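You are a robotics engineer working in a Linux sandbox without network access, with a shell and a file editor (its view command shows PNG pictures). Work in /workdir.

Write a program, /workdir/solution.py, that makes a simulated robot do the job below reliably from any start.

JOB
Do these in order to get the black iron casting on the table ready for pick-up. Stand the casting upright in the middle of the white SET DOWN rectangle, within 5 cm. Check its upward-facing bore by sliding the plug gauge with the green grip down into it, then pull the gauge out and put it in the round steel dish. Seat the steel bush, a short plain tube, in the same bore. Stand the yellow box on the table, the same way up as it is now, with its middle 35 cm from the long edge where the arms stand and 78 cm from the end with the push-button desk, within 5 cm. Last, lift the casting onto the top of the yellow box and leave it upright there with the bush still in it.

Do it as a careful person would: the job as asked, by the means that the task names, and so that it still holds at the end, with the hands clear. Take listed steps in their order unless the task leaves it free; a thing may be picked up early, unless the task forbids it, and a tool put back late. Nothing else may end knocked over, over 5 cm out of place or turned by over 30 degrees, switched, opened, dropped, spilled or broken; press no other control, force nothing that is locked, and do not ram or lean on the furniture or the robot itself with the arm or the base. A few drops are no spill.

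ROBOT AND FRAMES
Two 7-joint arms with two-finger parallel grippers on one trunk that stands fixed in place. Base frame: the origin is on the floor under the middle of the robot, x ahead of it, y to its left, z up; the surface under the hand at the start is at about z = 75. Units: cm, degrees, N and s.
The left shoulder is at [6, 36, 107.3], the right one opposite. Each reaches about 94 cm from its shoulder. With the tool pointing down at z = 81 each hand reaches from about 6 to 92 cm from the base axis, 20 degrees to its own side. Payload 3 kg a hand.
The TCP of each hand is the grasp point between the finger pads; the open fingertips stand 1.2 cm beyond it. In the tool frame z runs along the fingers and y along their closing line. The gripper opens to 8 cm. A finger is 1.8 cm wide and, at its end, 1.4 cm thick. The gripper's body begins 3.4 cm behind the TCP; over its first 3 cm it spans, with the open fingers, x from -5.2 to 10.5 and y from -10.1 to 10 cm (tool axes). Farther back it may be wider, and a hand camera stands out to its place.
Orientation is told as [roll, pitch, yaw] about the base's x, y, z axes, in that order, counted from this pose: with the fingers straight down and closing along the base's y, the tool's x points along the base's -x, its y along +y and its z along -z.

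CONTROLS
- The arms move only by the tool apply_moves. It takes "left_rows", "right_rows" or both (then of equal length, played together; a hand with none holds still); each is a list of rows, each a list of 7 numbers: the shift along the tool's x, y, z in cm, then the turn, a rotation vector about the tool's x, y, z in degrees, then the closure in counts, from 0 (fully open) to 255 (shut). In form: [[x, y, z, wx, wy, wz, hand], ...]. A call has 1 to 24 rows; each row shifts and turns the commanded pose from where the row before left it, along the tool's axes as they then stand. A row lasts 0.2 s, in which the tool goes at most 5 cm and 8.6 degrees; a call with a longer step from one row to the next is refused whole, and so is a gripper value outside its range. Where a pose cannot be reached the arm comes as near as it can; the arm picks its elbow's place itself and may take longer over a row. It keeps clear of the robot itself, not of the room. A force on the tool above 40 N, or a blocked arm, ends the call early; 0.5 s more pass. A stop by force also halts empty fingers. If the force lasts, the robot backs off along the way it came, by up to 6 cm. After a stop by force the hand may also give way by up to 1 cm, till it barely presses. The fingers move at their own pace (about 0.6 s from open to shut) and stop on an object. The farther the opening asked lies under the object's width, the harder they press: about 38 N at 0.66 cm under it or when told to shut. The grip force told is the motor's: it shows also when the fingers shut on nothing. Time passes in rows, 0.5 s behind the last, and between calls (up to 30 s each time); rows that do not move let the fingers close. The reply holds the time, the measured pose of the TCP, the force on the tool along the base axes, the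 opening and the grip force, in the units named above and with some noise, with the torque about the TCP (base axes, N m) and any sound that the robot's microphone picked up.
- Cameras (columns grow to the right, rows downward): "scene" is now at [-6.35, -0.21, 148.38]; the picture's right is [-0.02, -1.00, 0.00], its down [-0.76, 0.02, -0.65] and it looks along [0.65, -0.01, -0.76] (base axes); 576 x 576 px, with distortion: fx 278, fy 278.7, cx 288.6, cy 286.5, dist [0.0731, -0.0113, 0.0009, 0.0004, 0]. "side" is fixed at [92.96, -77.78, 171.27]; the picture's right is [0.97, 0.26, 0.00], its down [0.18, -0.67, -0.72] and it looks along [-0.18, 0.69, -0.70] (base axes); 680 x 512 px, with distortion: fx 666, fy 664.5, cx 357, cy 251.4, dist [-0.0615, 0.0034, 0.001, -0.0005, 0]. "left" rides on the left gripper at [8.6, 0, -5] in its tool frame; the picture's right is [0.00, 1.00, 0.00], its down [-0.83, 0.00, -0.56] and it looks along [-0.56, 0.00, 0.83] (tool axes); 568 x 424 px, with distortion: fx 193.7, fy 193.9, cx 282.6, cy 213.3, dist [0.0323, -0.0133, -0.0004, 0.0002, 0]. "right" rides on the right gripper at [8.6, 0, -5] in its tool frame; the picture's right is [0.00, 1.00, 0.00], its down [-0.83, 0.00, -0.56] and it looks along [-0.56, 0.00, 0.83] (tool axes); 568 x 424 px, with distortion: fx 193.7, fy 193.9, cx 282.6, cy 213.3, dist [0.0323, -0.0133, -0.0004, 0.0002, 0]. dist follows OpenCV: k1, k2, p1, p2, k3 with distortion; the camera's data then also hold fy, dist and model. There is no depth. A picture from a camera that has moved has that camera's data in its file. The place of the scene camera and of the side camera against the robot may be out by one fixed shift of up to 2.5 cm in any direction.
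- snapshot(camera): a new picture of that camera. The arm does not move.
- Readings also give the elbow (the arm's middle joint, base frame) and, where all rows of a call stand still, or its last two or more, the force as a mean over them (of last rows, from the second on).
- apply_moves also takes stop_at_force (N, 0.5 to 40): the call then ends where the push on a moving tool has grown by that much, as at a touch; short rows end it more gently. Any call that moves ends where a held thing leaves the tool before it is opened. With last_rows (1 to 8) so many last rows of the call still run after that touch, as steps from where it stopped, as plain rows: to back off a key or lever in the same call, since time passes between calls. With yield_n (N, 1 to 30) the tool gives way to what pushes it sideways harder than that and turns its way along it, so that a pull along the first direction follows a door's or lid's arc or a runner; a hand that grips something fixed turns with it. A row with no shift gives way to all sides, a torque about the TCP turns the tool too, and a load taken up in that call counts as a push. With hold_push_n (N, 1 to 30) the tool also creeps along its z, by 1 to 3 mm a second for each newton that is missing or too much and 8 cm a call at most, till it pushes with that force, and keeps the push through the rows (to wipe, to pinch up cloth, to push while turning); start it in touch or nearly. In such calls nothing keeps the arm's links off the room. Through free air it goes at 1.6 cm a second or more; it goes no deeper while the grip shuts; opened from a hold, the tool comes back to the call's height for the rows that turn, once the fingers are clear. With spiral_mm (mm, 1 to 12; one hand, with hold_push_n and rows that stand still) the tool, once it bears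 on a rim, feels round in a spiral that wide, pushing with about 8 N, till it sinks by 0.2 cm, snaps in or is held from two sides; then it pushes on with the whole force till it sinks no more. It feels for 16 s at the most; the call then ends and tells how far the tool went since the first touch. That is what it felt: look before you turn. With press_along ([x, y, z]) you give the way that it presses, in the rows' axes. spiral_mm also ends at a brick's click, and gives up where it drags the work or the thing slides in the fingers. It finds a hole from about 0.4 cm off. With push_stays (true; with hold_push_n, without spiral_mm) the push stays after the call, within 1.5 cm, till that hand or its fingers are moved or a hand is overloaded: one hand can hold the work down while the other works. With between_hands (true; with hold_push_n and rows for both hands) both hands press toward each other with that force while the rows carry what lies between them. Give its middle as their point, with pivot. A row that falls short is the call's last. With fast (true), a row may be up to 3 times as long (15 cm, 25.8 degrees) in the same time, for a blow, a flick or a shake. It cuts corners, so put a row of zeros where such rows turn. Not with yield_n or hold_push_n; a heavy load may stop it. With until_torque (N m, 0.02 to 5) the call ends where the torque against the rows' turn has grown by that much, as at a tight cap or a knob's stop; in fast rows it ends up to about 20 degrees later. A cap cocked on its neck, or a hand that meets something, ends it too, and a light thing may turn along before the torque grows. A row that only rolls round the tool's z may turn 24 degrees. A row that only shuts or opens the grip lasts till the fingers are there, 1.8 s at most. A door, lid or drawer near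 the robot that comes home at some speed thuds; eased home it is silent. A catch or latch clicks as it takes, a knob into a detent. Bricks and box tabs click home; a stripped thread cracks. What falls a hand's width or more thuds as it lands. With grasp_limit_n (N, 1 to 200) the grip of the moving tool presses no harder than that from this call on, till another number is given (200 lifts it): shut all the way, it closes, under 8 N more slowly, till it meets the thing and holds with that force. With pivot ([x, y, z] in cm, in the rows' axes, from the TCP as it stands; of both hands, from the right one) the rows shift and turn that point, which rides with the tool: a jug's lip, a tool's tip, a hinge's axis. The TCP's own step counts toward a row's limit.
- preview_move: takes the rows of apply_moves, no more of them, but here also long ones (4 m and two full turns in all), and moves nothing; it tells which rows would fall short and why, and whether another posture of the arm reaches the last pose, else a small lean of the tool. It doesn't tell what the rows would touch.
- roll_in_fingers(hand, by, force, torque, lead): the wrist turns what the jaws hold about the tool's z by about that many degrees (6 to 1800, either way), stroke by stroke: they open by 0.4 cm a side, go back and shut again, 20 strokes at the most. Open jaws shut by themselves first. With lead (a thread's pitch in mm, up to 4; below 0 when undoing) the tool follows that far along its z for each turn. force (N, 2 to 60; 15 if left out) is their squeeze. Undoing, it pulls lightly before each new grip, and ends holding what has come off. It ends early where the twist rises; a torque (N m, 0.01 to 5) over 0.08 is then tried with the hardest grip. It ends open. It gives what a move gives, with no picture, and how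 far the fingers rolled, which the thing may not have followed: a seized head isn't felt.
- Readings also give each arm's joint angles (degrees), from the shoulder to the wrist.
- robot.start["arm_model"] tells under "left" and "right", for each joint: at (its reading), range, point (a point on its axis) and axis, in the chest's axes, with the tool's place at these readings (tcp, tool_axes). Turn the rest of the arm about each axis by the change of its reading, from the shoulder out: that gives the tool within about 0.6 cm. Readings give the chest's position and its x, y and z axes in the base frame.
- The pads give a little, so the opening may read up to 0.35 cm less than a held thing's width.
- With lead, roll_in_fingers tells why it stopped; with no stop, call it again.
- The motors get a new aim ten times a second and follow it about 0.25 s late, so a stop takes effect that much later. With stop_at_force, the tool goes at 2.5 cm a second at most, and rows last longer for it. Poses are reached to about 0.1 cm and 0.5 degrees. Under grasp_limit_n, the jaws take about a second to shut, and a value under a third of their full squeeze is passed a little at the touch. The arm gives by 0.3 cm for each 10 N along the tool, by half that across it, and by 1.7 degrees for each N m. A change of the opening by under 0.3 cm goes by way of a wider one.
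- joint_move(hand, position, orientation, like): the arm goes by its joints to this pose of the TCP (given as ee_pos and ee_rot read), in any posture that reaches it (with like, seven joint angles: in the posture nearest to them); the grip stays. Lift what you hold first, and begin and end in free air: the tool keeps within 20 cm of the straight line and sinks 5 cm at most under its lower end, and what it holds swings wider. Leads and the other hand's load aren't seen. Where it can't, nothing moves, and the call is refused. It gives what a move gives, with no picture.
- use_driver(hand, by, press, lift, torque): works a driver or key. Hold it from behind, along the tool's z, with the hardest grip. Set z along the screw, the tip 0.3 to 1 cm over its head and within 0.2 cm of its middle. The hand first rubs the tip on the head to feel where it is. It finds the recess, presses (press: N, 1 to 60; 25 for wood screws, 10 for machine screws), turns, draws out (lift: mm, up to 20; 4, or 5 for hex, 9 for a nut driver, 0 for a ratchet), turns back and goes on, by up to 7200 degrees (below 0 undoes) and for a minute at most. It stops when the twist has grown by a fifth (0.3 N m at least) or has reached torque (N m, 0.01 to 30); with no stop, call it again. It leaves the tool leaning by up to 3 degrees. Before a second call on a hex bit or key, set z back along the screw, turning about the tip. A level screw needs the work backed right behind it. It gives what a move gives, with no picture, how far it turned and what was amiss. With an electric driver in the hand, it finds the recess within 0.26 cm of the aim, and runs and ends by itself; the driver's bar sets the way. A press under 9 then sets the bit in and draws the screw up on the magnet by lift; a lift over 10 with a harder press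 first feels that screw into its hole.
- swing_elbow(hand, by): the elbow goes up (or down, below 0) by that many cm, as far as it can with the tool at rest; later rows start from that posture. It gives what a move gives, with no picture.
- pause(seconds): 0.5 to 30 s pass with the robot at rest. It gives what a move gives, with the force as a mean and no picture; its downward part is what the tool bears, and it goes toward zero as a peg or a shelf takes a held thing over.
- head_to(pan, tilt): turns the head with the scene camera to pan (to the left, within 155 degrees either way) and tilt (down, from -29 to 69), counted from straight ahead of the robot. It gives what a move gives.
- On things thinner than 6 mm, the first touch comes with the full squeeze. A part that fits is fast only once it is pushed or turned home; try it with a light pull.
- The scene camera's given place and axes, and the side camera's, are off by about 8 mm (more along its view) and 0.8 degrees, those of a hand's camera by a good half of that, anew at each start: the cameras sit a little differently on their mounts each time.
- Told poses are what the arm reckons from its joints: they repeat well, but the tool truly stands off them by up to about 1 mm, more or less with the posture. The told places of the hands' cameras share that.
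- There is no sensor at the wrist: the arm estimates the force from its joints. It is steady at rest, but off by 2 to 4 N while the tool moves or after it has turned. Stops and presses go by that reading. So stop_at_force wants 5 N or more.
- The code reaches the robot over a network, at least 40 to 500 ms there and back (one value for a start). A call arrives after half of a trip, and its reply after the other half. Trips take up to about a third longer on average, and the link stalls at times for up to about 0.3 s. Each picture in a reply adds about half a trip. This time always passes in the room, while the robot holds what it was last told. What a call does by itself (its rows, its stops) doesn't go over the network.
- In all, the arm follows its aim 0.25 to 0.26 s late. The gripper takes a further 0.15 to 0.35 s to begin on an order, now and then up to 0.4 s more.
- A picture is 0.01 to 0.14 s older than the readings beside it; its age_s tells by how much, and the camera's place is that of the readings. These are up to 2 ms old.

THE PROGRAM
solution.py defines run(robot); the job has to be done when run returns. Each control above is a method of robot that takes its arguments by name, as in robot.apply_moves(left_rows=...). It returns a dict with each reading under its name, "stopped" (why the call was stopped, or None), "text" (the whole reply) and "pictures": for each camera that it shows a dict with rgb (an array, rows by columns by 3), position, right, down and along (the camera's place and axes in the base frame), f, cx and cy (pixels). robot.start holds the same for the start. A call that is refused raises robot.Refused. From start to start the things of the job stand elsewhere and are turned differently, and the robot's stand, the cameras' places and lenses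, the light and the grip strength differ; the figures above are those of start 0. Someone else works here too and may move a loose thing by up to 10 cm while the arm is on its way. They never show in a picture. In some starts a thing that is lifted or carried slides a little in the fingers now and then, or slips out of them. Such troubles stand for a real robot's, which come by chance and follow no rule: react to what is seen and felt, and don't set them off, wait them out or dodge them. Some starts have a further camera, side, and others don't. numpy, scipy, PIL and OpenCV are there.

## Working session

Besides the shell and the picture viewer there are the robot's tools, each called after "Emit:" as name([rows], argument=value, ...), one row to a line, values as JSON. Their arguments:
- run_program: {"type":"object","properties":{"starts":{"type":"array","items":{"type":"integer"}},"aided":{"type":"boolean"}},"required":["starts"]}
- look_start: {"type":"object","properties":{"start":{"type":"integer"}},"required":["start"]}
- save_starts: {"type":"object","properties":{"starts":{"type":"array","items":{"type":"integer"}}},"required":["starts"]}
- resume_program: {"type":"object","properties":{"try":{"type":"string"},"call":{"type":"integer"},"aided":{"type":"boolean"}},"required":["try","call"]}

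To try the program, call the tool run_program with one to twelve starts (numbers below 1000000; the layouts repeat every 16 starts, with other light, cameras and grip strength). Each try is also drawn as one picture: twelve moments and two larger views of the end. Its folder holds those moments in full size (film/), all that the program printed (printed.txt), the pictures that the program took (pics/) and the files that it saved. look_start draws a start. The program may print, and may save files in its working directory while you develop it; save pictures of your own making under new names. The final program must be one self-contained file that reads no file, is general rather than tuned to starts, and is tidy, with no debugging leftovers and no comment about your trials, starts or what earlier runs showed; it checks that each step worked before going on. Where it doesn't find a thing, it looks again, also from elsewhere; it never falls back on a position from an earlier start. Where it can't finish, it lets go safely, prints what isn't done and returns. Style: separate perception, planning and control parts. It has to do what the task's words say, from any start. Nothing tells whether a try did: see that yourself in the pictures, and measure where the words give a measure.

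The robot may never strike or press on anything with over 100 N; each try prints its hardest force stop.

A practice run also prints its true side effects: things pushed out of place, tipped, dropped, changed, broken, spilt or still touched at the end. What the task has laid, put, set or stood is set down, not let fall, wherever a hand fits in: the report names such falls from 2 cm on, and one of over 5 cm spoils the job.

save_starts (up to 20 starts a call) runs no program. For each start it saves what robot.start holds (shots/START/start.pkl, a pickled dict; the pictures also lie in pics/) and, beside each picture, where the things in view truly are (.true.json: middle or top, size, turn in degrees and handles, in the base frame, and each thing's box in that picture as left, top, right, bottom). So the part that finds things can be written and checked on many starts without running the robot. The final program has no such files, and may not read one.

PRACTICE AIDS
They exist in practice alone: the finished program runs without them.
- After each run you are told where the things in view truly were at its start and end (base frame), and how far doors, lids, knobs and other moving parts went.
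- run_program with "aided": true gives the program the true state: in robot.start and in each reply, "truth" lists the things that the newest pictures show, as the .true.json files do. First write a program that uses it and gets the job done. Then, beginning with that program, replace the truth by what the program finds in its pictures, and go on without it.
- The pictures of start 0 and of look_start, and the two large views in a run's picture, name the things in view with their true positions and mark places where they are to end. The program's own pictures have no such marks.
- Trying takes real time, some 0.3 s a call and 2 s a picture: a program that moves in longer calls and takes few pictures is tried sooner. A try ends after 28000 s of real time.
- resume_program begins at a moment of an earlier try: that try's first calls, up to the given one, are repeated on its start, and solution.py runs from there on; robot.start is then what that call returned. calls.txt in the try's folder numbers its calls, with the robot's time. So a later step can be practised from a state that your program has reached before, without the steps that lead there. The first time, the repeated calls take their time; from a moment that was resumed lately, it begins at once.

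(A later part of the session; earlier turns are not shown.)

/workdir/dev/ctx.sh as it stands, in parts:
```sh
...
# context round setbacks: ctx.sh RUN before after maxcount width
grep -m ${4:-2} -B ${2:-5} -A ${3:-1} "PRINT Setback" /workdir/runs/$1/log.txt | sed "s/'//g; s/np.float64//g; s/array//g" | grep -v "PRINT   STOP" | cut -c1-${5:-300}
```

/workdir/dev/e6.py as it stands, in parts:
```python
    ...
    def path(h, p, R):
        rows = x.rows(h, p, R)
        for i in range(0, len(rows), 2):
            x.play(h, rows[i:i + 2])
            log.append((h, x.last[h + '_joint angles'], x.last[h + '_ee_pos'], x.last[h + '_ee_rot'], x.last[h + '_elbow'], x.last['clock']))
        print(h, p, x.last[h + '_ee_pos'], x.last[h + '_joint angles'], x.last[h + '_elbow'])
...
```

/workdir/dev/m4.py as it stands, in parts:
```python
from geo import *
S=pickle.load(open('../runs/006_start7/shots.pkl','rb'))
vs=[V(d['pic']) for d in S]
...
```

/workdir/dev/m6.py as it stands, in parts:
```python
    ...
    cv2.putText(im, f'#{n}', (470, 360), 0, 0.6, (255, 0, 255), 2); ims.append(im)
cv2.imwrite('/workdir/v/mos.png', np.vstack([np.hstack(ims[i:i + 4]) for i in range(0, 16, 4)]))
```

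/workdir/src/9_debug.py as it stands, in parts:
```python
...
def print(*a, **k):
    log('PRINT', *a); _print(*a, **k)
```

Emit:
run_program(starts=[0,1,2,6,8,10,12,15], aided=true)

```text
start 0: the program ran to its end; ended at 419 s after 229 calls; force stops 0; side effects: none; picture: runs/025_start0/film.png
truly, at the start (base frame, cm): iron casting middle [43.8, -7.3, 79.9], turned -53.0 degrees; fixture table set-down area top [66.0, 12.0, 75.0], turned -180.0 degrees; plug gauge middle [46.2, 7.0, 80.2], turned 77.0 degrees; bore top [41.4, -4.7, 76.2], turned -53.0 degrees; steel parts dish middle [43.7, 25.0, 77.1], turned 170.0 degrees; steel bush middle [57.4, -18.4, 77.6], turned 65.0 degrees; yellow box middle [83.9, -29.7, 85.8], turned 89.0 degrees; fixture table top [88.0, -2.0, 75.0], turned -180.0 degrees
truly, at the end (base frame, cm): iron casting middle [65.1, -24.6, 101.5], turned -62.0 degrees; fixture table set-down area top [66.0, 12.0, 75.0], turned -180.0 degrees; plug gauge middle [43.7, 25.1, 81.6], turned 167.0 degrees; bore top [63.1, -21.7, 97.8], turned -62.0 degrees; steel parts dish middle [43.7, 25.0, 77.1], turned 170.0 degrees; steel bush middle [63.1, -21.6, 100.4], turned 57.0 degrees; yellow box middle [65.0, -25.4, 85.8], turned 88.0 degrees; fixture table top [88.0, -2.0, 75.0], turned -180.0 degrees; outer green start button middle [62.5, 43.7, 81.8], slid to -0.0 (shut 0.0, open 0.4); blue reset button middle [68.5, 43.7, 81.8], slid to -0.0 (shut 0.0, open 0.4)
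truly, parts that move: outer green start button slides from 0 (shut) to 4 (open) mm: -0 at the start, -0 to -0 on the way, -0 at the end; blue reset button slides from 0 (shut) to 4 (open) mm: -0 at the start, -0 to -0 on the way, -0 at the end; red emergency stop slides from 0 (shut) to 8 (open) mm: 0 at the start, 0 to 0 on the way, 0 at the end; power switch turns from 0 (shut) to 90 (open) degrees: 90 at the start, 90 to 90 on the way, 90 at the end; marking punch slides from 0 (shut) to 52 (open) mm: 0 at the start, 0 to 0 on the way, 0 at the end
The job is done.

start 1: the program ran to its end; ended at 508 s after 305 calls; force stops 0; side effects: none; picture: runs/025_start1/film.png
truly, at the start (base frame, cm): iron casting middle [53.2, -23.8, 79.9], turned -111.0 degrees; fixture table set-down area top [66.0, 12.0, 75.0], turned -180.0 degrees; plug gauge middle [45.0, 11.5, 80.2], turned 77.0 degrees; bore top [54.1, -20.4, 76.2], turned -111.0 degrees; steel parts dish middle [41.0, 28.8, 77.1], turned -31.0 degrees; steel bush middle [75.6, -13.7, 77.6], turned 36.0 degrees; yellow box middle [78.0, -32.6, 85.8], turned 0.0 degrees; fixture table top [88.0, -2.0, 75.0], turned -180.0 degrees
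truly, at the end (base frame, cm): iron casting middle [66.0, -25.2, 101.5], turned -60.0 degrees; fixture table set-down area top [66.0, 12.0, 75.0], turned -180.0 degrees; plug gauge middle [41.1, 28.8, 81.6], turned 143.0 degrees; bore top [63.8, -22.3, 97.8], turned -60.0 degrees; steel parts dish middle [41.0, 28.8, 77.1], turned -31.0 degrees; steel bush middle [63.8, -22.3, 100.4], turned 50.0 degrees; yellow box middle [65.0, -25.2, 85.8], turned 0.0 degrees; fixture table top [88.0, -2.0, 75.0], turned -180.0 degrees; outer green start button middle [62.5, 43.7, 81.8], slid to -0.0 (shut 0.0, open 0.4); blue reset button middle [68.5, 43.7, 81.8], slid to -0.0 (shut 0.0, open 0.4)
truly, parts that move: outer green start button slides from 0 (shut) to 4 (open) mm: -0 at the start, -0 to -0 on the way, -0 at the end; blue reset button slides from 0 (shut) to 4 (open) mm: -0 at the start, -0 to -0 on the way, -0 at the end; red emergency stop slides from 0 (shut) to 8 (open) mm: 0 at the start, 0 to 0 on the way, 0 at the end; marking punch slides from 0 (shut) to 52 (open) mm: 0 at the start, 0 to 0 on the way, 0 at the end; power switch turns from 0 (shut) to 90 (open) degrees: 90 at the start, 90 to 90 on the way, 90 at the end; pressure knob turns from 0 (shut) to 240 (open) degrees: 150 at the start, 150 to 150 on the way, 150 at the end; inner green start button slides from 0 (shut) to 4 (open) mm: -0 at the start, -0 to -0 on the way, -0 at the end
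  aside box [ 78.  -32.6  75.    0. ] [array([ 78. , -38.6,  75. ,   0. ])]
  STOP t188 check_bore
Setback: stopped in row 10 (left hand): the held thing left the tool; the commanded pose is now the measured one
The job is done.

start 2: the program ran to its end; ended at 373 s after 226 calls; force stops 0; side effects: none; picture: runs/025_start2/film.png
truly, at the start (base frame, cm): iron casting middle [51.6, -10.9, 79.9], turned 166.0 degrees; fixture table set-down area top [66.0, 12.0, 75.0], turned 180.0 degrees; plug gauge middle [49.6, 17.7, 80.2], turned -98.0 degrees; bore top [55.1, -11.4, 76.2], turned 166.0 degrees; steel parts dish middle [45.5, 31.0, 77.1], turned -124.0 degrees; steel bush middle [68.2, -1.4, 77.6], turned -152.0 degrees; yellow box middle [83.0, -36.9, 85.8], turned 2.0 degrees; fixture table top [88.0, -2.0, 75.0], turned 180.0 degrees
truly, at the end (base frame, cm): iron casting middle [65.7, -25.2, 101.5], turned 121.0 degrees; fixture table set-down area top [66.0, 12.0, 75.0], turned 180.0 degrees; plug gauge middle [45.6, 31.0, 81.6], turned -37.0 degrees; bore top [67.9, -28.0, 97.8], turned 121.0 degrees; steel parts dish middle [45.5, 31.0, 77.1], turned -124.0 degrees; steel bush middle [67.9, -28.0, 100.4], turned 179.0 degrees; yellow box middle [64.9, -25.1, 85.8], turned 1.0 degrees; fixture table top [88.0, -2.0, 75.0], turned 180.0 degrees; outer green start button middle [62.5, 43.7, 81.8], slid to -0.0 (shut 0.0, open 0.4); blue reset button middle [68.5, 43.7, 81.8], slid to -0.0 (shut 0.0, open 0.4)
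truly, parts that move: outer green start button slides from 0 (shut) to 4 (open) mm: -0 at the start, -0 to -0 on the way, -0 at the end; blue reset button slides from 0 (shut) to 4 (open) mm: -0 at the start, -0 to -0 on the way, -0 at the end; red emergency stop slides from 0 (shut) to 8 (open) mm: 0 at the start, 0 to 0 on the way, 0 at the end; power switch turns from 0 (shut) to 90 (open) degrees: 90 at the start, 90 to 90 on the way, 90 at the end
The job is done.

start 6: the program ran to its end; ended at 375 s after 224 calls; force stops 0; side effects: none; picture: runs/025_start6/film.png
truly, at the start (base frame, cm): iron casting middle [43.0, -6.2, 79.9], turned -90.0 degrees; fixture table set-down area top [61.0, 12.0, 75.0], turned 180.0 degrees; plug gauge middle [50.4, 16.0, 80.2], turned -73.0 degrees; bore top [42.6, -2.7, 76.2], turned -90.0 degrees; steel parts dish middle [34.1, 26.5, 77.1], turned -142.0 degrees; steel bush middle [68.5, -4.2, 77.6], turned -22.0 degrees; yellow box middle [73.0, -27.2, 85.8], turned 0.0 degrees; fixture table top [83.0, -2.0, 75.0], turned 180.0 degrees
truly, at the end (base frame, cm): iron casting middle [60.8, -25.2, 101.5], turned -91.0 degrees; fixture table set-down area top [61.0, 12.0, 75.0], turned 180.0 degrees; plug gauge middle [34.2, 26.5, 81.6], turned -27.0 degrees; bore top [60.4, -21.7, 97.8], turned -91.0 degrees; steel parts dish middle [34.1, 26.5, 77.1], turned -142.0 degrees; steel bush middle [60.5, -21.7, 100.4], turned -67.0 degrees; yellow box middle [59.8, -25.2, 85.8], turned -1.0 degrees; fixture table top [83.0, -2.0, 75.0], turned 180.0 degrees; outer green start button middle [57.5, 43.7, 81.8], slid to -0.0 (shut 0.0, open 0.4); blue reset button middle [63.5, 43.7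, 81.8], slid to -0.0 (shut 0.0, open 0.4); red emergency stop middle [70.5, 43.7, 83.6], slid to 0.0 (shut 0.0, open 0.8)
truly, parts that move: outer green start button slides from 0 (shut) to 4 (open) mm: -0 at the start, -0 to -0 on the way, -0 at the end; blue reset button slides from 0 (shut) to 4 (open) mm: -0 at the start, -0 to -0 on the way, -0 at the end; red emergency stop slides from 0 (shut) to 8 (open) mm: 0 at the start, 0 to 0 on the way, 0 at the end; power switch turns from 0 (shut) to 90 (open) degrees: 90 at the start, 90 to 90 on the way, 90 at the end; pressure knob turns from 0 (shut) to 240 (open) degrees: 150 at the start, 150 to 150 on the way, 150 at the end
The job is done.

start 8: the program ran to its end; ended at 420 s after 228 calls; force stops 0; side effects: none; picture: runs/025_start8/film.png
truly, at the start (base frame, cm): iron casting middle [48.2, -22.1, 79.9], turned -63.0 degrees; fixture table set-down area top [66.0, 17.0, 75.0], turned -180.0 degrees; plug gauge middle [53.0, 12.1, 80.2], turned 135.0 degrees; bore top [46.3, -19.1, 76.2], turned -63.0 degrees; steel parts dish middle [48.0, 30.8, 77.1], turned 91.0 degrees; steel bush middle [70.6, -8.5, 77.6], turned 40.0 degrees; yellow box middle [84.4, -37.0, 85.8], turned 91.0 degrees; fixture table top [88.0, 3.0, 75.0], turned -180.0 degrees
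truly, at the end (base frame, cm): iron casting middle [65.2, -19.4, 101.5], turned -60.0 degrees; fixture table set-down area top [66.0, 17.0, 75.0], turned -180.0 degrees; plug gauge middle [48.0, 30.8, 81.6], turned -151.0 degrees; bore top [63.1, -16.6, 97.8], turned -60.0 degrees; steel parts dish middle [48.0, 30.8, 77.1], turned 91.0 degrees; steel bush middle [63.3, -16.5, 100.4], turned 41.0 degrees; yellow box middle [65.2, -20.2, 85.8], turned 90.0 degrees; fixture table top [88.0, 3.0, 75.0], turned -180.0 degrees; outer green start button middle [62.5, 48.7, 81.8], slid to -0.0 (shut 0.0, open 0.4); blue reset button middle [68.5, 48.7, 81.8], slid to -0.0 (shut 0.0, open 0.4)
truly, parts that move: outer green start button slides from 0 (shut) to 4 (open) mm: -0 at the start, -0 to -0 on the way, -0 at the end; blue reset button slides from 0 (shut) to 4 (open) mm: -0 at the start, -0 to -0 on the way, -0 at the end; red emergency stop slides from 0 (shut) to 8 (open) mm: 0 at the start, 0 to 0 on the way, 0 at the end; power switch turns from 0 (shut) to 90 (open) degrees: 90 at the start, 90 to 90 on the way, 90 at the end; inner green start button slides from 0 (shut) to 4 (open) mm: -0 at the start, -0 to -0 on the way, -0 at the end; pressure knob turns from 0 (shut) to 240 (open) degrees: 150 at the start, 150 to 150 on the way, 150 at the end; marking punch slides from 0 (shut) to 52 (open) mm: 0 at the start, 0 to 0 on the way, 0 at the end
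The job is done.

start 10: the program ran to its end; ended at 852 s after 538 calls; force stops 0; side effects: bush is still touched; picture: runs/025_start10/film.png
truly, at the start (base frame, cm): iron casting middle [46.0, -18.0, 79.9], turned 29.0 degrees; fixture table set-down area top [61.0, 22.0, 75.0], turned -180.0 degrees; plug gauge middle [50.7, 7.9, 80.2], turned 46.0 degrees; bore top [43.1, -20.1, 76.2], turned 29.0 degrees; steel parts dish middle [40.1, 26.6, 77.1], turned 42.0 degrees; steel bush middle [61.0, -9.2, 77.6], turned 58.0 degrees; yellow box middle [69.4, -35.1, 85.8], turned 88.0 degrees; fixture table top [83.0, 8.0, 75.0], turned -180.0 degrees
truly, at the end (base frame, cm): iron casting middle [61.0, 22.1, 79.9], turned 90.0 degrees; fixture table set-down area top [61.0, 22.0, 75.0], turned -180.0 degrees; plug gauge middle [40.0, 26.5, 81.6], turned 107.0 degrees; bore top [61.4, 18.6, 76.2], turned 90.0 degrees; steel parts dish middle [40.1, 26.6, 77.1], turned 42.0 degrees; steel bush middle [57.5, 9.7, 76.4], turned 37.0 degrees; yellow box middle [75.3, -35.0, 85.8], turned 89.0 degrees; fixture table top [83.0, 8.0, 75.0], turned -180.0 degrees; bush tray middle [82.5, 5.4, 76.1], turned -180.0 degrees; sponge middle [86.5, -6.6, 76.6]; washer middle [75.0, -19.6, 75.1], turned -180.0 degrees; spanner middle [83.5, -13.9, 75.4], turned -177.0 degrees; marker pen middle [85.5, -19.1, 75.9], turned 176.0 degrees; outer green start button middle [57.5, 53.7, 81.8], slid to -0.0 (shut 0.0, open 0.4); bolt middle [99.0, -3.1, 75.9], turned -160.0 degrees; blue reset button middle [63.5, 53.7, 81.8], slid to -0.0 (shut 0.0, open 0.4)
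truly, parts that move: outer green start button slides from 0 (shut) to 4 (open) mm: -0 at the start, -0 to -0 on the way, -0 at the end; blue reset button slides from 0 (shut) to 4 (open) mm: -0 at the start, -0 to -0 on the way, -0 at the end; red emergency stop slides from 0 (shut) to 8 (open) mm: 0 at the start, 0 to 0 on the way, 0 at the end; marking punch slides from 0 (shut) to 52 (open) mm: 0 at the start, 0 to 0 on the way, 0 at the end; power switch turns from 0 (shut) to 90 (open) degrees: 90 at the start, 90 to 90 on the way, 90 at the end; pressure knob turns from 0 (shut) to 240 (open) degrees: 150 at the start, 150 to 150 on the way, 150 at the end; inner green start button slides from 0 (shut) to 4 (open) mm: -0 at the start, -0 to -0 on the way, -0 at the end
, 5.2], 'yaw': 38.0, 'tilt': 90, 'foot_top_z': [74.6, 78.1]}
Setback: the hand met something on its way down to the bush
  LYING {'name': 'steel bush', 'centre': [57.5, 9.6, 76.4], 'size': [2.8, 2.8, 5.2], 'yaw': 38.0, 'tilt': 90, 'foot_top_z': [74.6, 78.1]}
  LYING {'name': 'steel bush', 'centre': [57.5, 9.6, 76.4], 'size': [2.8, 2.8, 5.2], 'yaw': 38.0, 'tilt': 90, 'foot_top_z': [74.6, 78.1]}
  LYING {'name': 'steel bush', 'centre': [57.5, 9.6, 76.4], 'size': [2.8, 2.8, 5.2], 'yaw': 38.0, 'tilt': 90, 'foot_top_z': [74.6, 78.1]}
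Setback: the hand met something on its way down to the bush
  LYING {'name': 'steel bush', 'centre': [57.5, 9.6, 76.4], 'size': [2.8, 2.8, 5.2], 'yaw': 37.0, 'tilt': 90, 'foot_top_z': [74.6, 78.1]}
  LYING {'name': 'steel bush', 'centre': [57.5, 9.6, 76.4], 'size': [2.8, 2.8, 5.2], 'yaw': 37.0, 'tilt': 90, 'foot_top_z': [74.6, 78.1]}
  LYING {'name': 'steel bush', 'centre': [57.5, 9.6, 76.4], 'size': [2.8, 2.8, 5.2], 'yaw': 37.0, 'tilt': 90, 'foot_top_z': [74.6, 78.1]}
Setback: the hand met something on its way down to the bush
  LYING {'name': 'steel bush', 'centre': [57.5, 9.6, 76.4], 'size': [2.8, 2.8, 5.2], 'yaw': 37.0, 'tilt': 90, 'foot_top_z': [74.6, 78.1]}
  LYING {'name': 'steel bush', 'centre': [57.5, 9.6, 76.4], 'size': [2.8, 2.8, 5.2], 'yaw': 37.0, 'tilt': 90, 'foot_top_z': [74.6, 78.1]}
  LYING {'name': 'steel bush', 'centre': [57.5, 9.6, 76.4], 'size': [2.8, 2.8, 5.2], 'yaw': 37.0, 'tilt': 90, 'foot_top_z': [74.6, 78.1]}
Setback: the hand met something on its way down to the bush
  LYING {'name': 'steel bush', 'centre': [57.5, 9.6, 76.4], 'size': [2.8, 2.8, 5.2], 'yaw': 37.0, 'tilt': 90, 'foot_top_z': [74.6, 78.1]}
  LYING {'name': 'steel bush', 'centre': [57.5, 9.6, 76.4], 'size': [2.8, 2.8, 5.2], 'yaw': 37.0, 'tilt': 90, 'foot_top_z': [74.6, 78.1]}
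  LYING {'name': 'steel bush', 'centre': [57.5, 9.6, 76.4], 'size': [2.8, 2.8, 5.2], 'yaw': 37.0, 'tilt': 90, 'foot_top_z': [74.6, 78.1]}
Setback: the hand met something on its way down to the bush
  LYING {'name': 'steel bush', 'centre': [57.5, 9.6, 76.4], 'size': [2.8, 2.8, 5.2], 'yaw': 37.0, 'tilt': 90, 'foot_top_z': [74.6, 78.1]}
  LYING {'name': 'steel bush', 'centre': [57.5, 9.6, 76.4], 'size': [2.8, 2.8, 5.2], 'yaw': 37.0, 'tilt': 90, 'foot_top_z': [74.6, 78.1]}
  LYING {'name': 'steel bush', 'centre': [57.5, 9.6, 76.4], 'size': [2.8, 2.8, 5.2], 'yaw': 37.0, 'tilt': 90, 'foot_top_z': [74.6, 78.1]}
Setback: the hand met something on its way down to the bush
Not done

start 12: the program ran to its end; ended at 469 s after 294 calls; force stops 1, the hardest at 40 N; side effects: none; picture: runs/025_start12/film.png
truly, at the start (base frame, cm): iron casting middle [43.7, -19.3, 79.9], turned 73.0 degrees; fixture table set-down area top [71.0, 27.0, 75.0], turned -180.0 degrees; plug gauge middle [55.9, 11.2, 80.2], turned -93.0 degrees; bore top [43.1, -22.8, 76.2], turned 73.0 degrees; steel parts dish middle [44.9, 28.4, 77.1], turned -143.0 degrees; steel bush middle [70.9, 8.6, 77.6], turned 75.0 degrees; yellow box middle [83.0, -29.4, 85.8], turned 0.0 degrees; fixture table top [93.0, 13.0, 75.0], turned -180.0 degrees
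truly, at the end (base frame, cm): iron casting middle [70.7, -10.2, 101.5], turned 120.0 degrees; fixture table set-down area top [71.0, 27.0, 75.0], turned -180.0 degrees; plug gauge middle [44.9, 28.4, 81.6], turned -48.0 degrees; bore top [72.8, -13.1, 97.8], turned 120.0 degrees; steel parts dish middle [44.9, 28.4, 77.1], turned -143.0 degrees; steel bush middle [72.9, -13.0, 100.4], turned -161.0 degrees; yellow box middle [69.8, -10.1, 85.8], turned 0.0 degrees; fixture table top [93.0, 13.0, 75.0], turned -180.0 degrees
truly, parts that move: outer green start button slides from 0 (shut) to 4 (open) mm: -0 at the start, -0 to -0 on the way, -0 at the end; blue reset button slides from 0 (shut) to 4 (open) mm: -0 at the start, -0 to -0 on the way, -0 at the end; red emergency stop slides from 0 (shut) to 8 (open) mm: 0 at the start, 0 to 0 on the way, 0 at the end; power switch turns from 0 (shut) to 90 (open) degrees: 90 at the start, 90 to 90 on the way, 90 at the end; pressure knob turns from 0 (shut) to 240 (open) degrees: 150 at the start, 150 to 150 on the way, 150 at the end; inner green start button slides from 0 (shut) to 4 (open) mm: -0 at the start, -0 to -0 on the way, -0 at the end
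  MOVED seat_bush bush [70.9  8.6 75.  75. ] -> [69.4  4.6 75.  78. ] t175
  MOVED seat_bush bush [69.4  4.6 75.  78. ] -> [68.8  3.1 75.  80. ] t188
  STOP t319 casting_to_box
Setback: stopped in row 6 (left hand): the force on the tool passed its limit at 40 N (the readings are from after the stop); the
The job is done.

start 15: the program ran to its end; ended at 391 s after 223 calls; force stops 0; side effects: none; picture: runs/025_start15/film.png
truly, at the start (base frame, cm): iron casting middle [36.1, 0.6, 79.9], turned 82.0 degrees; fixture table set-down area top [61.0, 22.0, 75.0], turned 180.0 degrees; plug gauge middle [38.6, 19.6, 80.2], turned 150.0 degrees; bore top [36.0, -2.9, 76.2], turned 82.0 degrees; steel parts dish middle [37.0, 34.2, 77.1], turned 121.0 degrees; steel bush middle [53.8, -10.3, 77.6], turned -44.0 degrees; yellow box middle [82.9, -31.1, 85.8], turned 179.0 degrees; fixture table top [83.0, 8.0, 75.0], turned 180.0 degrees
truly, at the end (base frame, cm): iron casting middle [59.2, -15.1, 101.5], turned 89.0 degrees; fixture table set-down area top [61.0, 22.0, 75.0], turned 180.0 degrees; plug gauge middle [37.2, 34.1, 81.6], turned -165.0 degrees; bore top [59.5, -18.6, 97.8], turned 89.0 degrees; steel parts dish middle [37.0, 34.2, 77.1], turned 121.0 degrees; steel bush middle [59.7, -18.6, 100.4], turned 75.0 degrees; yellow box middle [60.0, -15.1, 85.8], turned 179.0 degrees; fixture table top [83.0, 8.0, 75.0], turned 180.0 degrees; outer green start button middle [57.5, 53.7, 81.8], slid to -0.0 (shut 0.0, open 0.4); blue reset button middle [63.5, 53.7, 81.8], slid to -0.0 (shut 0.0, open 0.4)
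truly, parts that move: outer green start button slides from 0 (shut) to 4 (open) mm: -0 at the start, -0 to -0 on the way, -0 at the end; blue reset button slides from 0 (shut) to 4 (open) mm: -0 at the start, -0 to -0 on the way, -0 at the end; red emergency stop slides from 0 (shut) to 8 (open) mm: 0 at the start, 0 to 0 on the way, 0 at the end; power switch turns from 0 (shut) to 90 (open) degrees: 90 at the start, 90 to 90 on the way, 90 at the end; marking punch slides from 0 (shut) to 52 (open) mm: 0 at the start, 0 to 0 on the way, 0 at the end
The job is done.
```

```bash
cd /workdir && cat > dev/data.py <<'E'
import pickle, glob, os, numpy as np, cv2
def runs(pat='02[2-9]*'):
    return sorted(d for d in glob.glob('/workdir/runs/'+pat) if os.path.exists(d+'/shots.pkl'))
def load(d):
    if not d.startswith('/'): d='/workdir/runs/'+d
    return pickle.load(open(d+'/shots.pkl','rb'))
def sheet(ims, cols, name, scale=1.0, labels=None):
    h=max(i.shape[0] for i in ims); w=max(i.shape[1] for i in ims)
    rows=(len(ims)+cols-1)//cols; out=np.zeros((rows*h,cols*w,3),np.uint8)
    for k,i in enumerate(ims):
        if i.ndim==2: i=np.dstack([i]*3)
        i=np.ascontiguousarray(np.clip(i,0,255).astype(np.uint8))
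        if labels: cv2.putText(i,str(labels[k]),(3,12),0,0.42,(255,255,0),1)
        out[k//cols*h:k//cols*h+i.shape[0],k%cols*w:k%cols*w+i.shape[1]]=i
    if scale!=1: out=cv2.resize(out,None,fx=scale,fy=scale,interpolation=cv2.INTER_AREA if scale<1 else cv2.INTER_CUBIC)
    cv2.imwrite('/workdir/v/'+name+'.png',out[...,::-1])
E
cd dev && python - <<'E'
from data import *
s=load('025_start0')
for i,x in enumerate(s): print(i,x['cam'],x['step'],x['caller'][-4:-1],np.round(x['pose']).astype(int),x['opening'])
sheet([x['pic']['rgb'] for x in s[:8]],3,'a',labels=range(8))
print(len(runs()))
E
du -sh /workdir/runs; df -h /workdir | tail -1
```

```text
0 right survey ['do', 'g', 'survey'] [ 52  -6 107 -45   0] 8.0
1 right survey ['do', 'g', 'survey'] [ 50 -10 107  10  -5] 8.0
2 right survey ['do', 'g', 'survey'] [ 56  -8 107  90   0] 8.0
3 right survey ['do', 'g', 'survey'] [ 58  -3 107 165   0] 8.0
4 left survey ['do', 'g', 'survey'] [ 52  15 107  70   0] 8.0
5 left survey ['do', 'g', 'survey'] [ 52  12 107   0 -10] 8.0
6 left survey ['do', 'g', 'survey'] [ 58  10 107 -90   0] 8.0
7 left survey ['do', 'g', 'survey'] [  61    7  107 -165    0] 8.0
8 left casting_to_area ['reach_walls', 'glance', 'glance'] [ 45  -2  92 -53  14] 3.81
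9 right casting_to_area ['reach_walls', 'glance', 'glance'] [ 42 -11  88 127  28] 3.78
10 left casting_to_area ['reach_walls', 'glance', 'glance'] [ 45  -2  88 -53  14] 3.81
11 right casting_to_area ['reach_walls', 'glance', 'glance'] [ 42 -11  84 127  28] 3.78
12 left casting_to_area ['g', 'casting_to_area', 'look'] [ 64  16  97 -60  -4] 3.3
13 left casting_to_area ['g', 'casting_to_area', 'look'] [63 14 97 30 -4] 3.3
14 left check_bore ['reach_peg', 'glance', 'glance'] [ 46   7  93 -75   0] 5.6
15 left check_bore ['reach_peg', 'glance', 'glance'] [ 46   7  88 -75   0] 5.6
16 left check_bore ['bring', 'glance', 'glance'] [64 15 92 15  0] 3.14
17 left gauge_to_dish ['bring', 'glance', 'glance'] [44 25 91 15  0] 3.14
18 left gauge_to_dish ['stand', 'let_go', 'look'] [ 43  25 101  30  -4] 4.13
19 left gauge_to_dish ['stand', 'let_go', 'look'] [ 43  26 101 -60  -4] 4.13
20 right seat_bush ['reach_peg', 'glance', 'glance'] [ 57 -18  88  60   0] 5.18
21 right seat_bush ['reach_peg', 'glance', 'glance'] [ 57 -18  83  60   0] 5.18
22 right seat_bush ['bring', 'glance', 'glance'] [64 15 86 60  0] 2.78
23 right seat_bush ['seat_bush', 'let_go', 'look'] [ 64  14  98 150  -4] 0.0
24 right seat_bush ['seat_bush', 'let_go', 'look'] [ 64  15  98 240  -4] 0.0
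25 right move_box ['move_box', 'draw_box', 'look'] [ 77 -34 117  30  10] 0.0
26 right move_box ['move_box', 'draw_box', 'look'] [ 77 -18 115 -60  24] 0.0
27 right move_box ['draw_box', 'glance', 'glance'] [ 71 -43 100 -91 -50] 4.19
28 right move_box ['move_box', 'draw_box', 'look'] [ 63 -28 119  60  -4] 4.19
29 right move_box ['move_box', 'draw_box', 'look'] [ 68 -27 119 150  -4] 4.19
30 left casting_to_box ['reach_walls', 'glance', 'glance'] [ 68  17  92 -60  28] 3.81
31 right casting_to_box ['reach_walls', 'glance', 'glance'] [ 63   9  88 120  22] 3.78
32 left casting_to_box ['reach_walls', 'glance', 'glance'] [ 67  17  88 -58  28] 3.81
33 right casting_to_box ['reach_walls', 'glance', 'glance'] [ 63   8  84 122  22] 3.78
34 right survey ['do', 'g', 'survey'] [ 52  -6 107 -45   0] 3.3
35 right survey ['do', 'g', 'survey'] [ 50 -10 107  10  -5] 3.3
36 right survey ['do', 'g', 'survey'] [ 56  -8 107  90   0] 3.3
37 right survey ['do', 'g', 'survey'] [ 58  -3 107 165   0] 3.3
38 left survey ['do', 'g', 'survey'] [ 52  15 107  70   0] 3.3
39 left survey ['do', 'g', 'survey'] [ 52  12 107   0 -10] 3.3
40 left survey ['do', 'g', 'survey'] [ 58  10 107 -90   0] 3.3
41 left survey ['do', 'g', 'survey'] [  61    7  107 -165    0] 3.3
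23
2.4G	/workdir/runs
/dev/vda        252G  3.8G   78G   5% /
```

View /workdir/v/a.png

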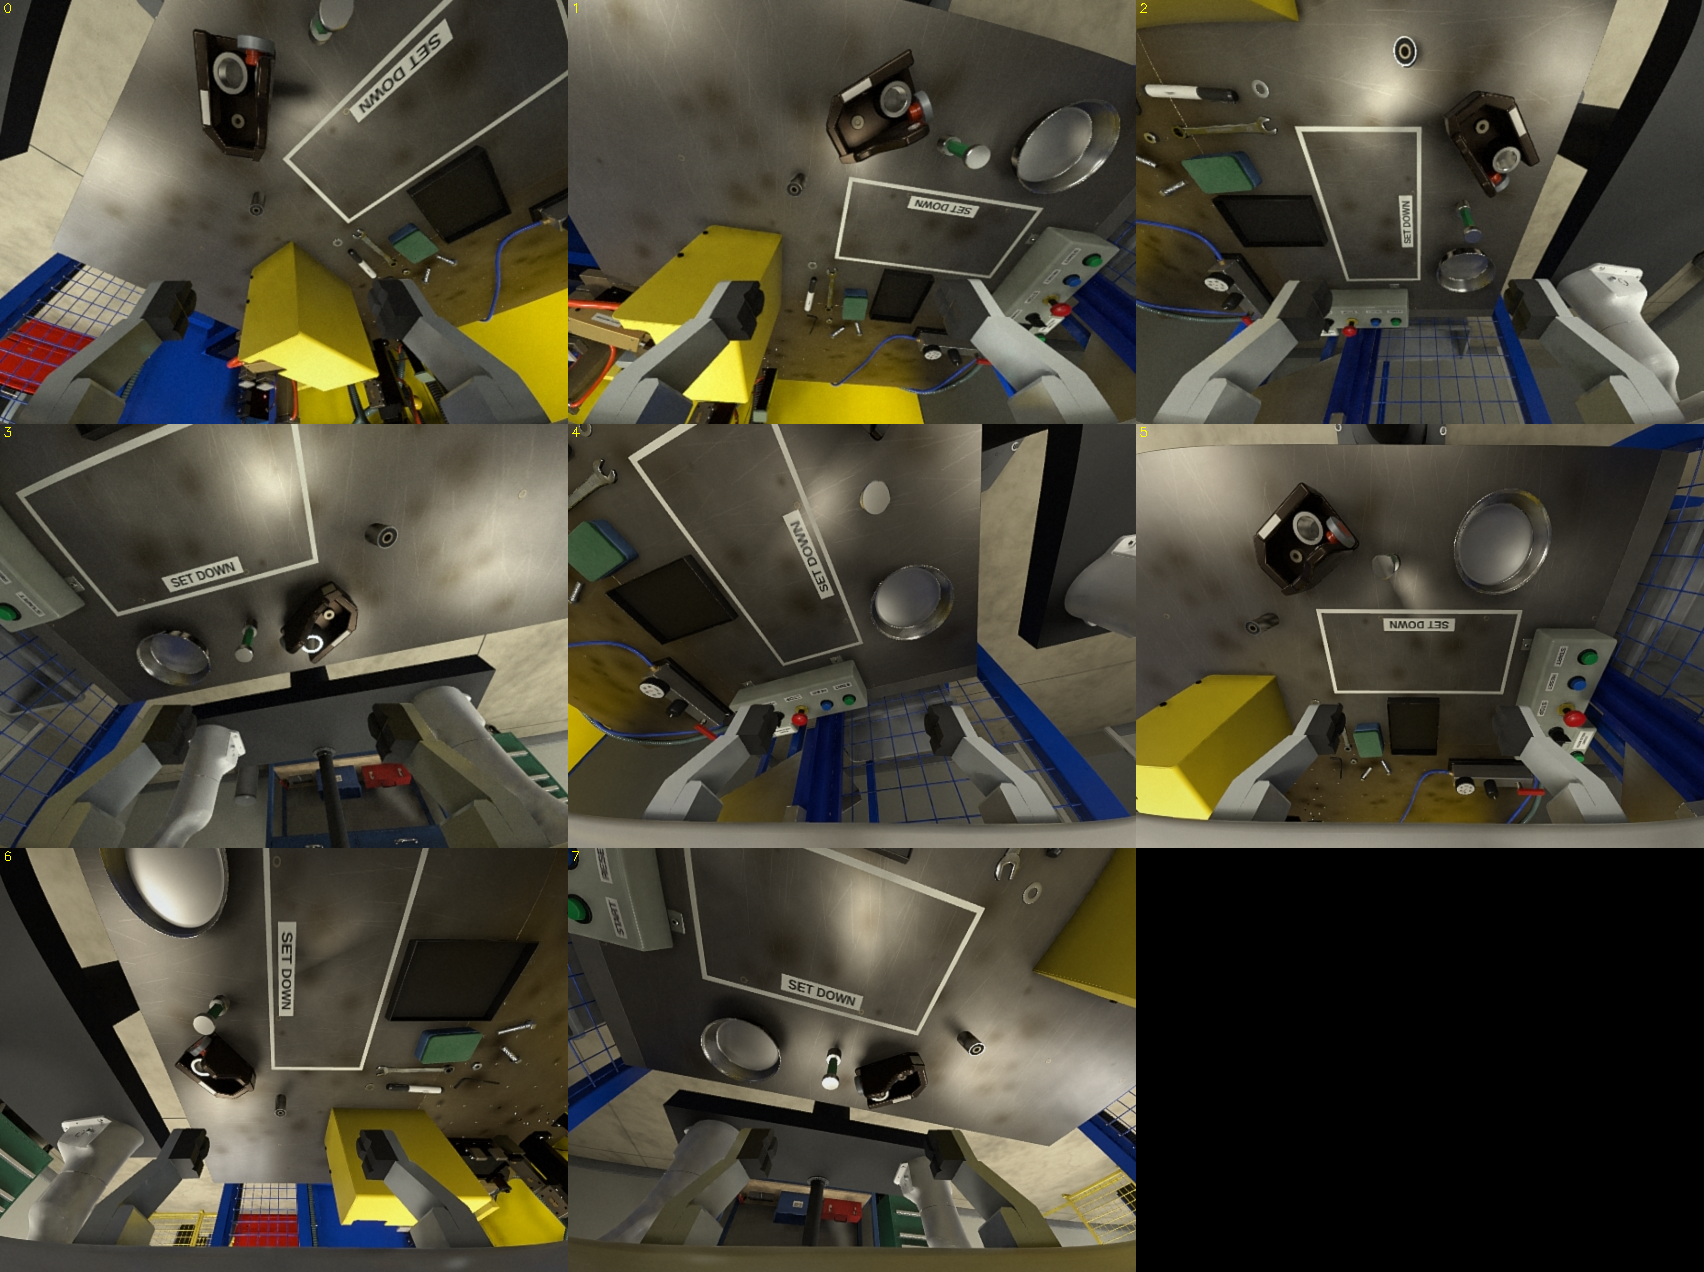

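```bash
cd /workdir/dev && python - <<'E'
from data import *
s=load('025_start0')
ids=[8,9,10,11,12,14,15,16,17,18,20,21,22,23,25,26,27,28]
sheet([s[i]['pic']['rgb'][:340,70:500] for i in ids],4,'a',labels=ids)
E
```

```text
(no output)
```

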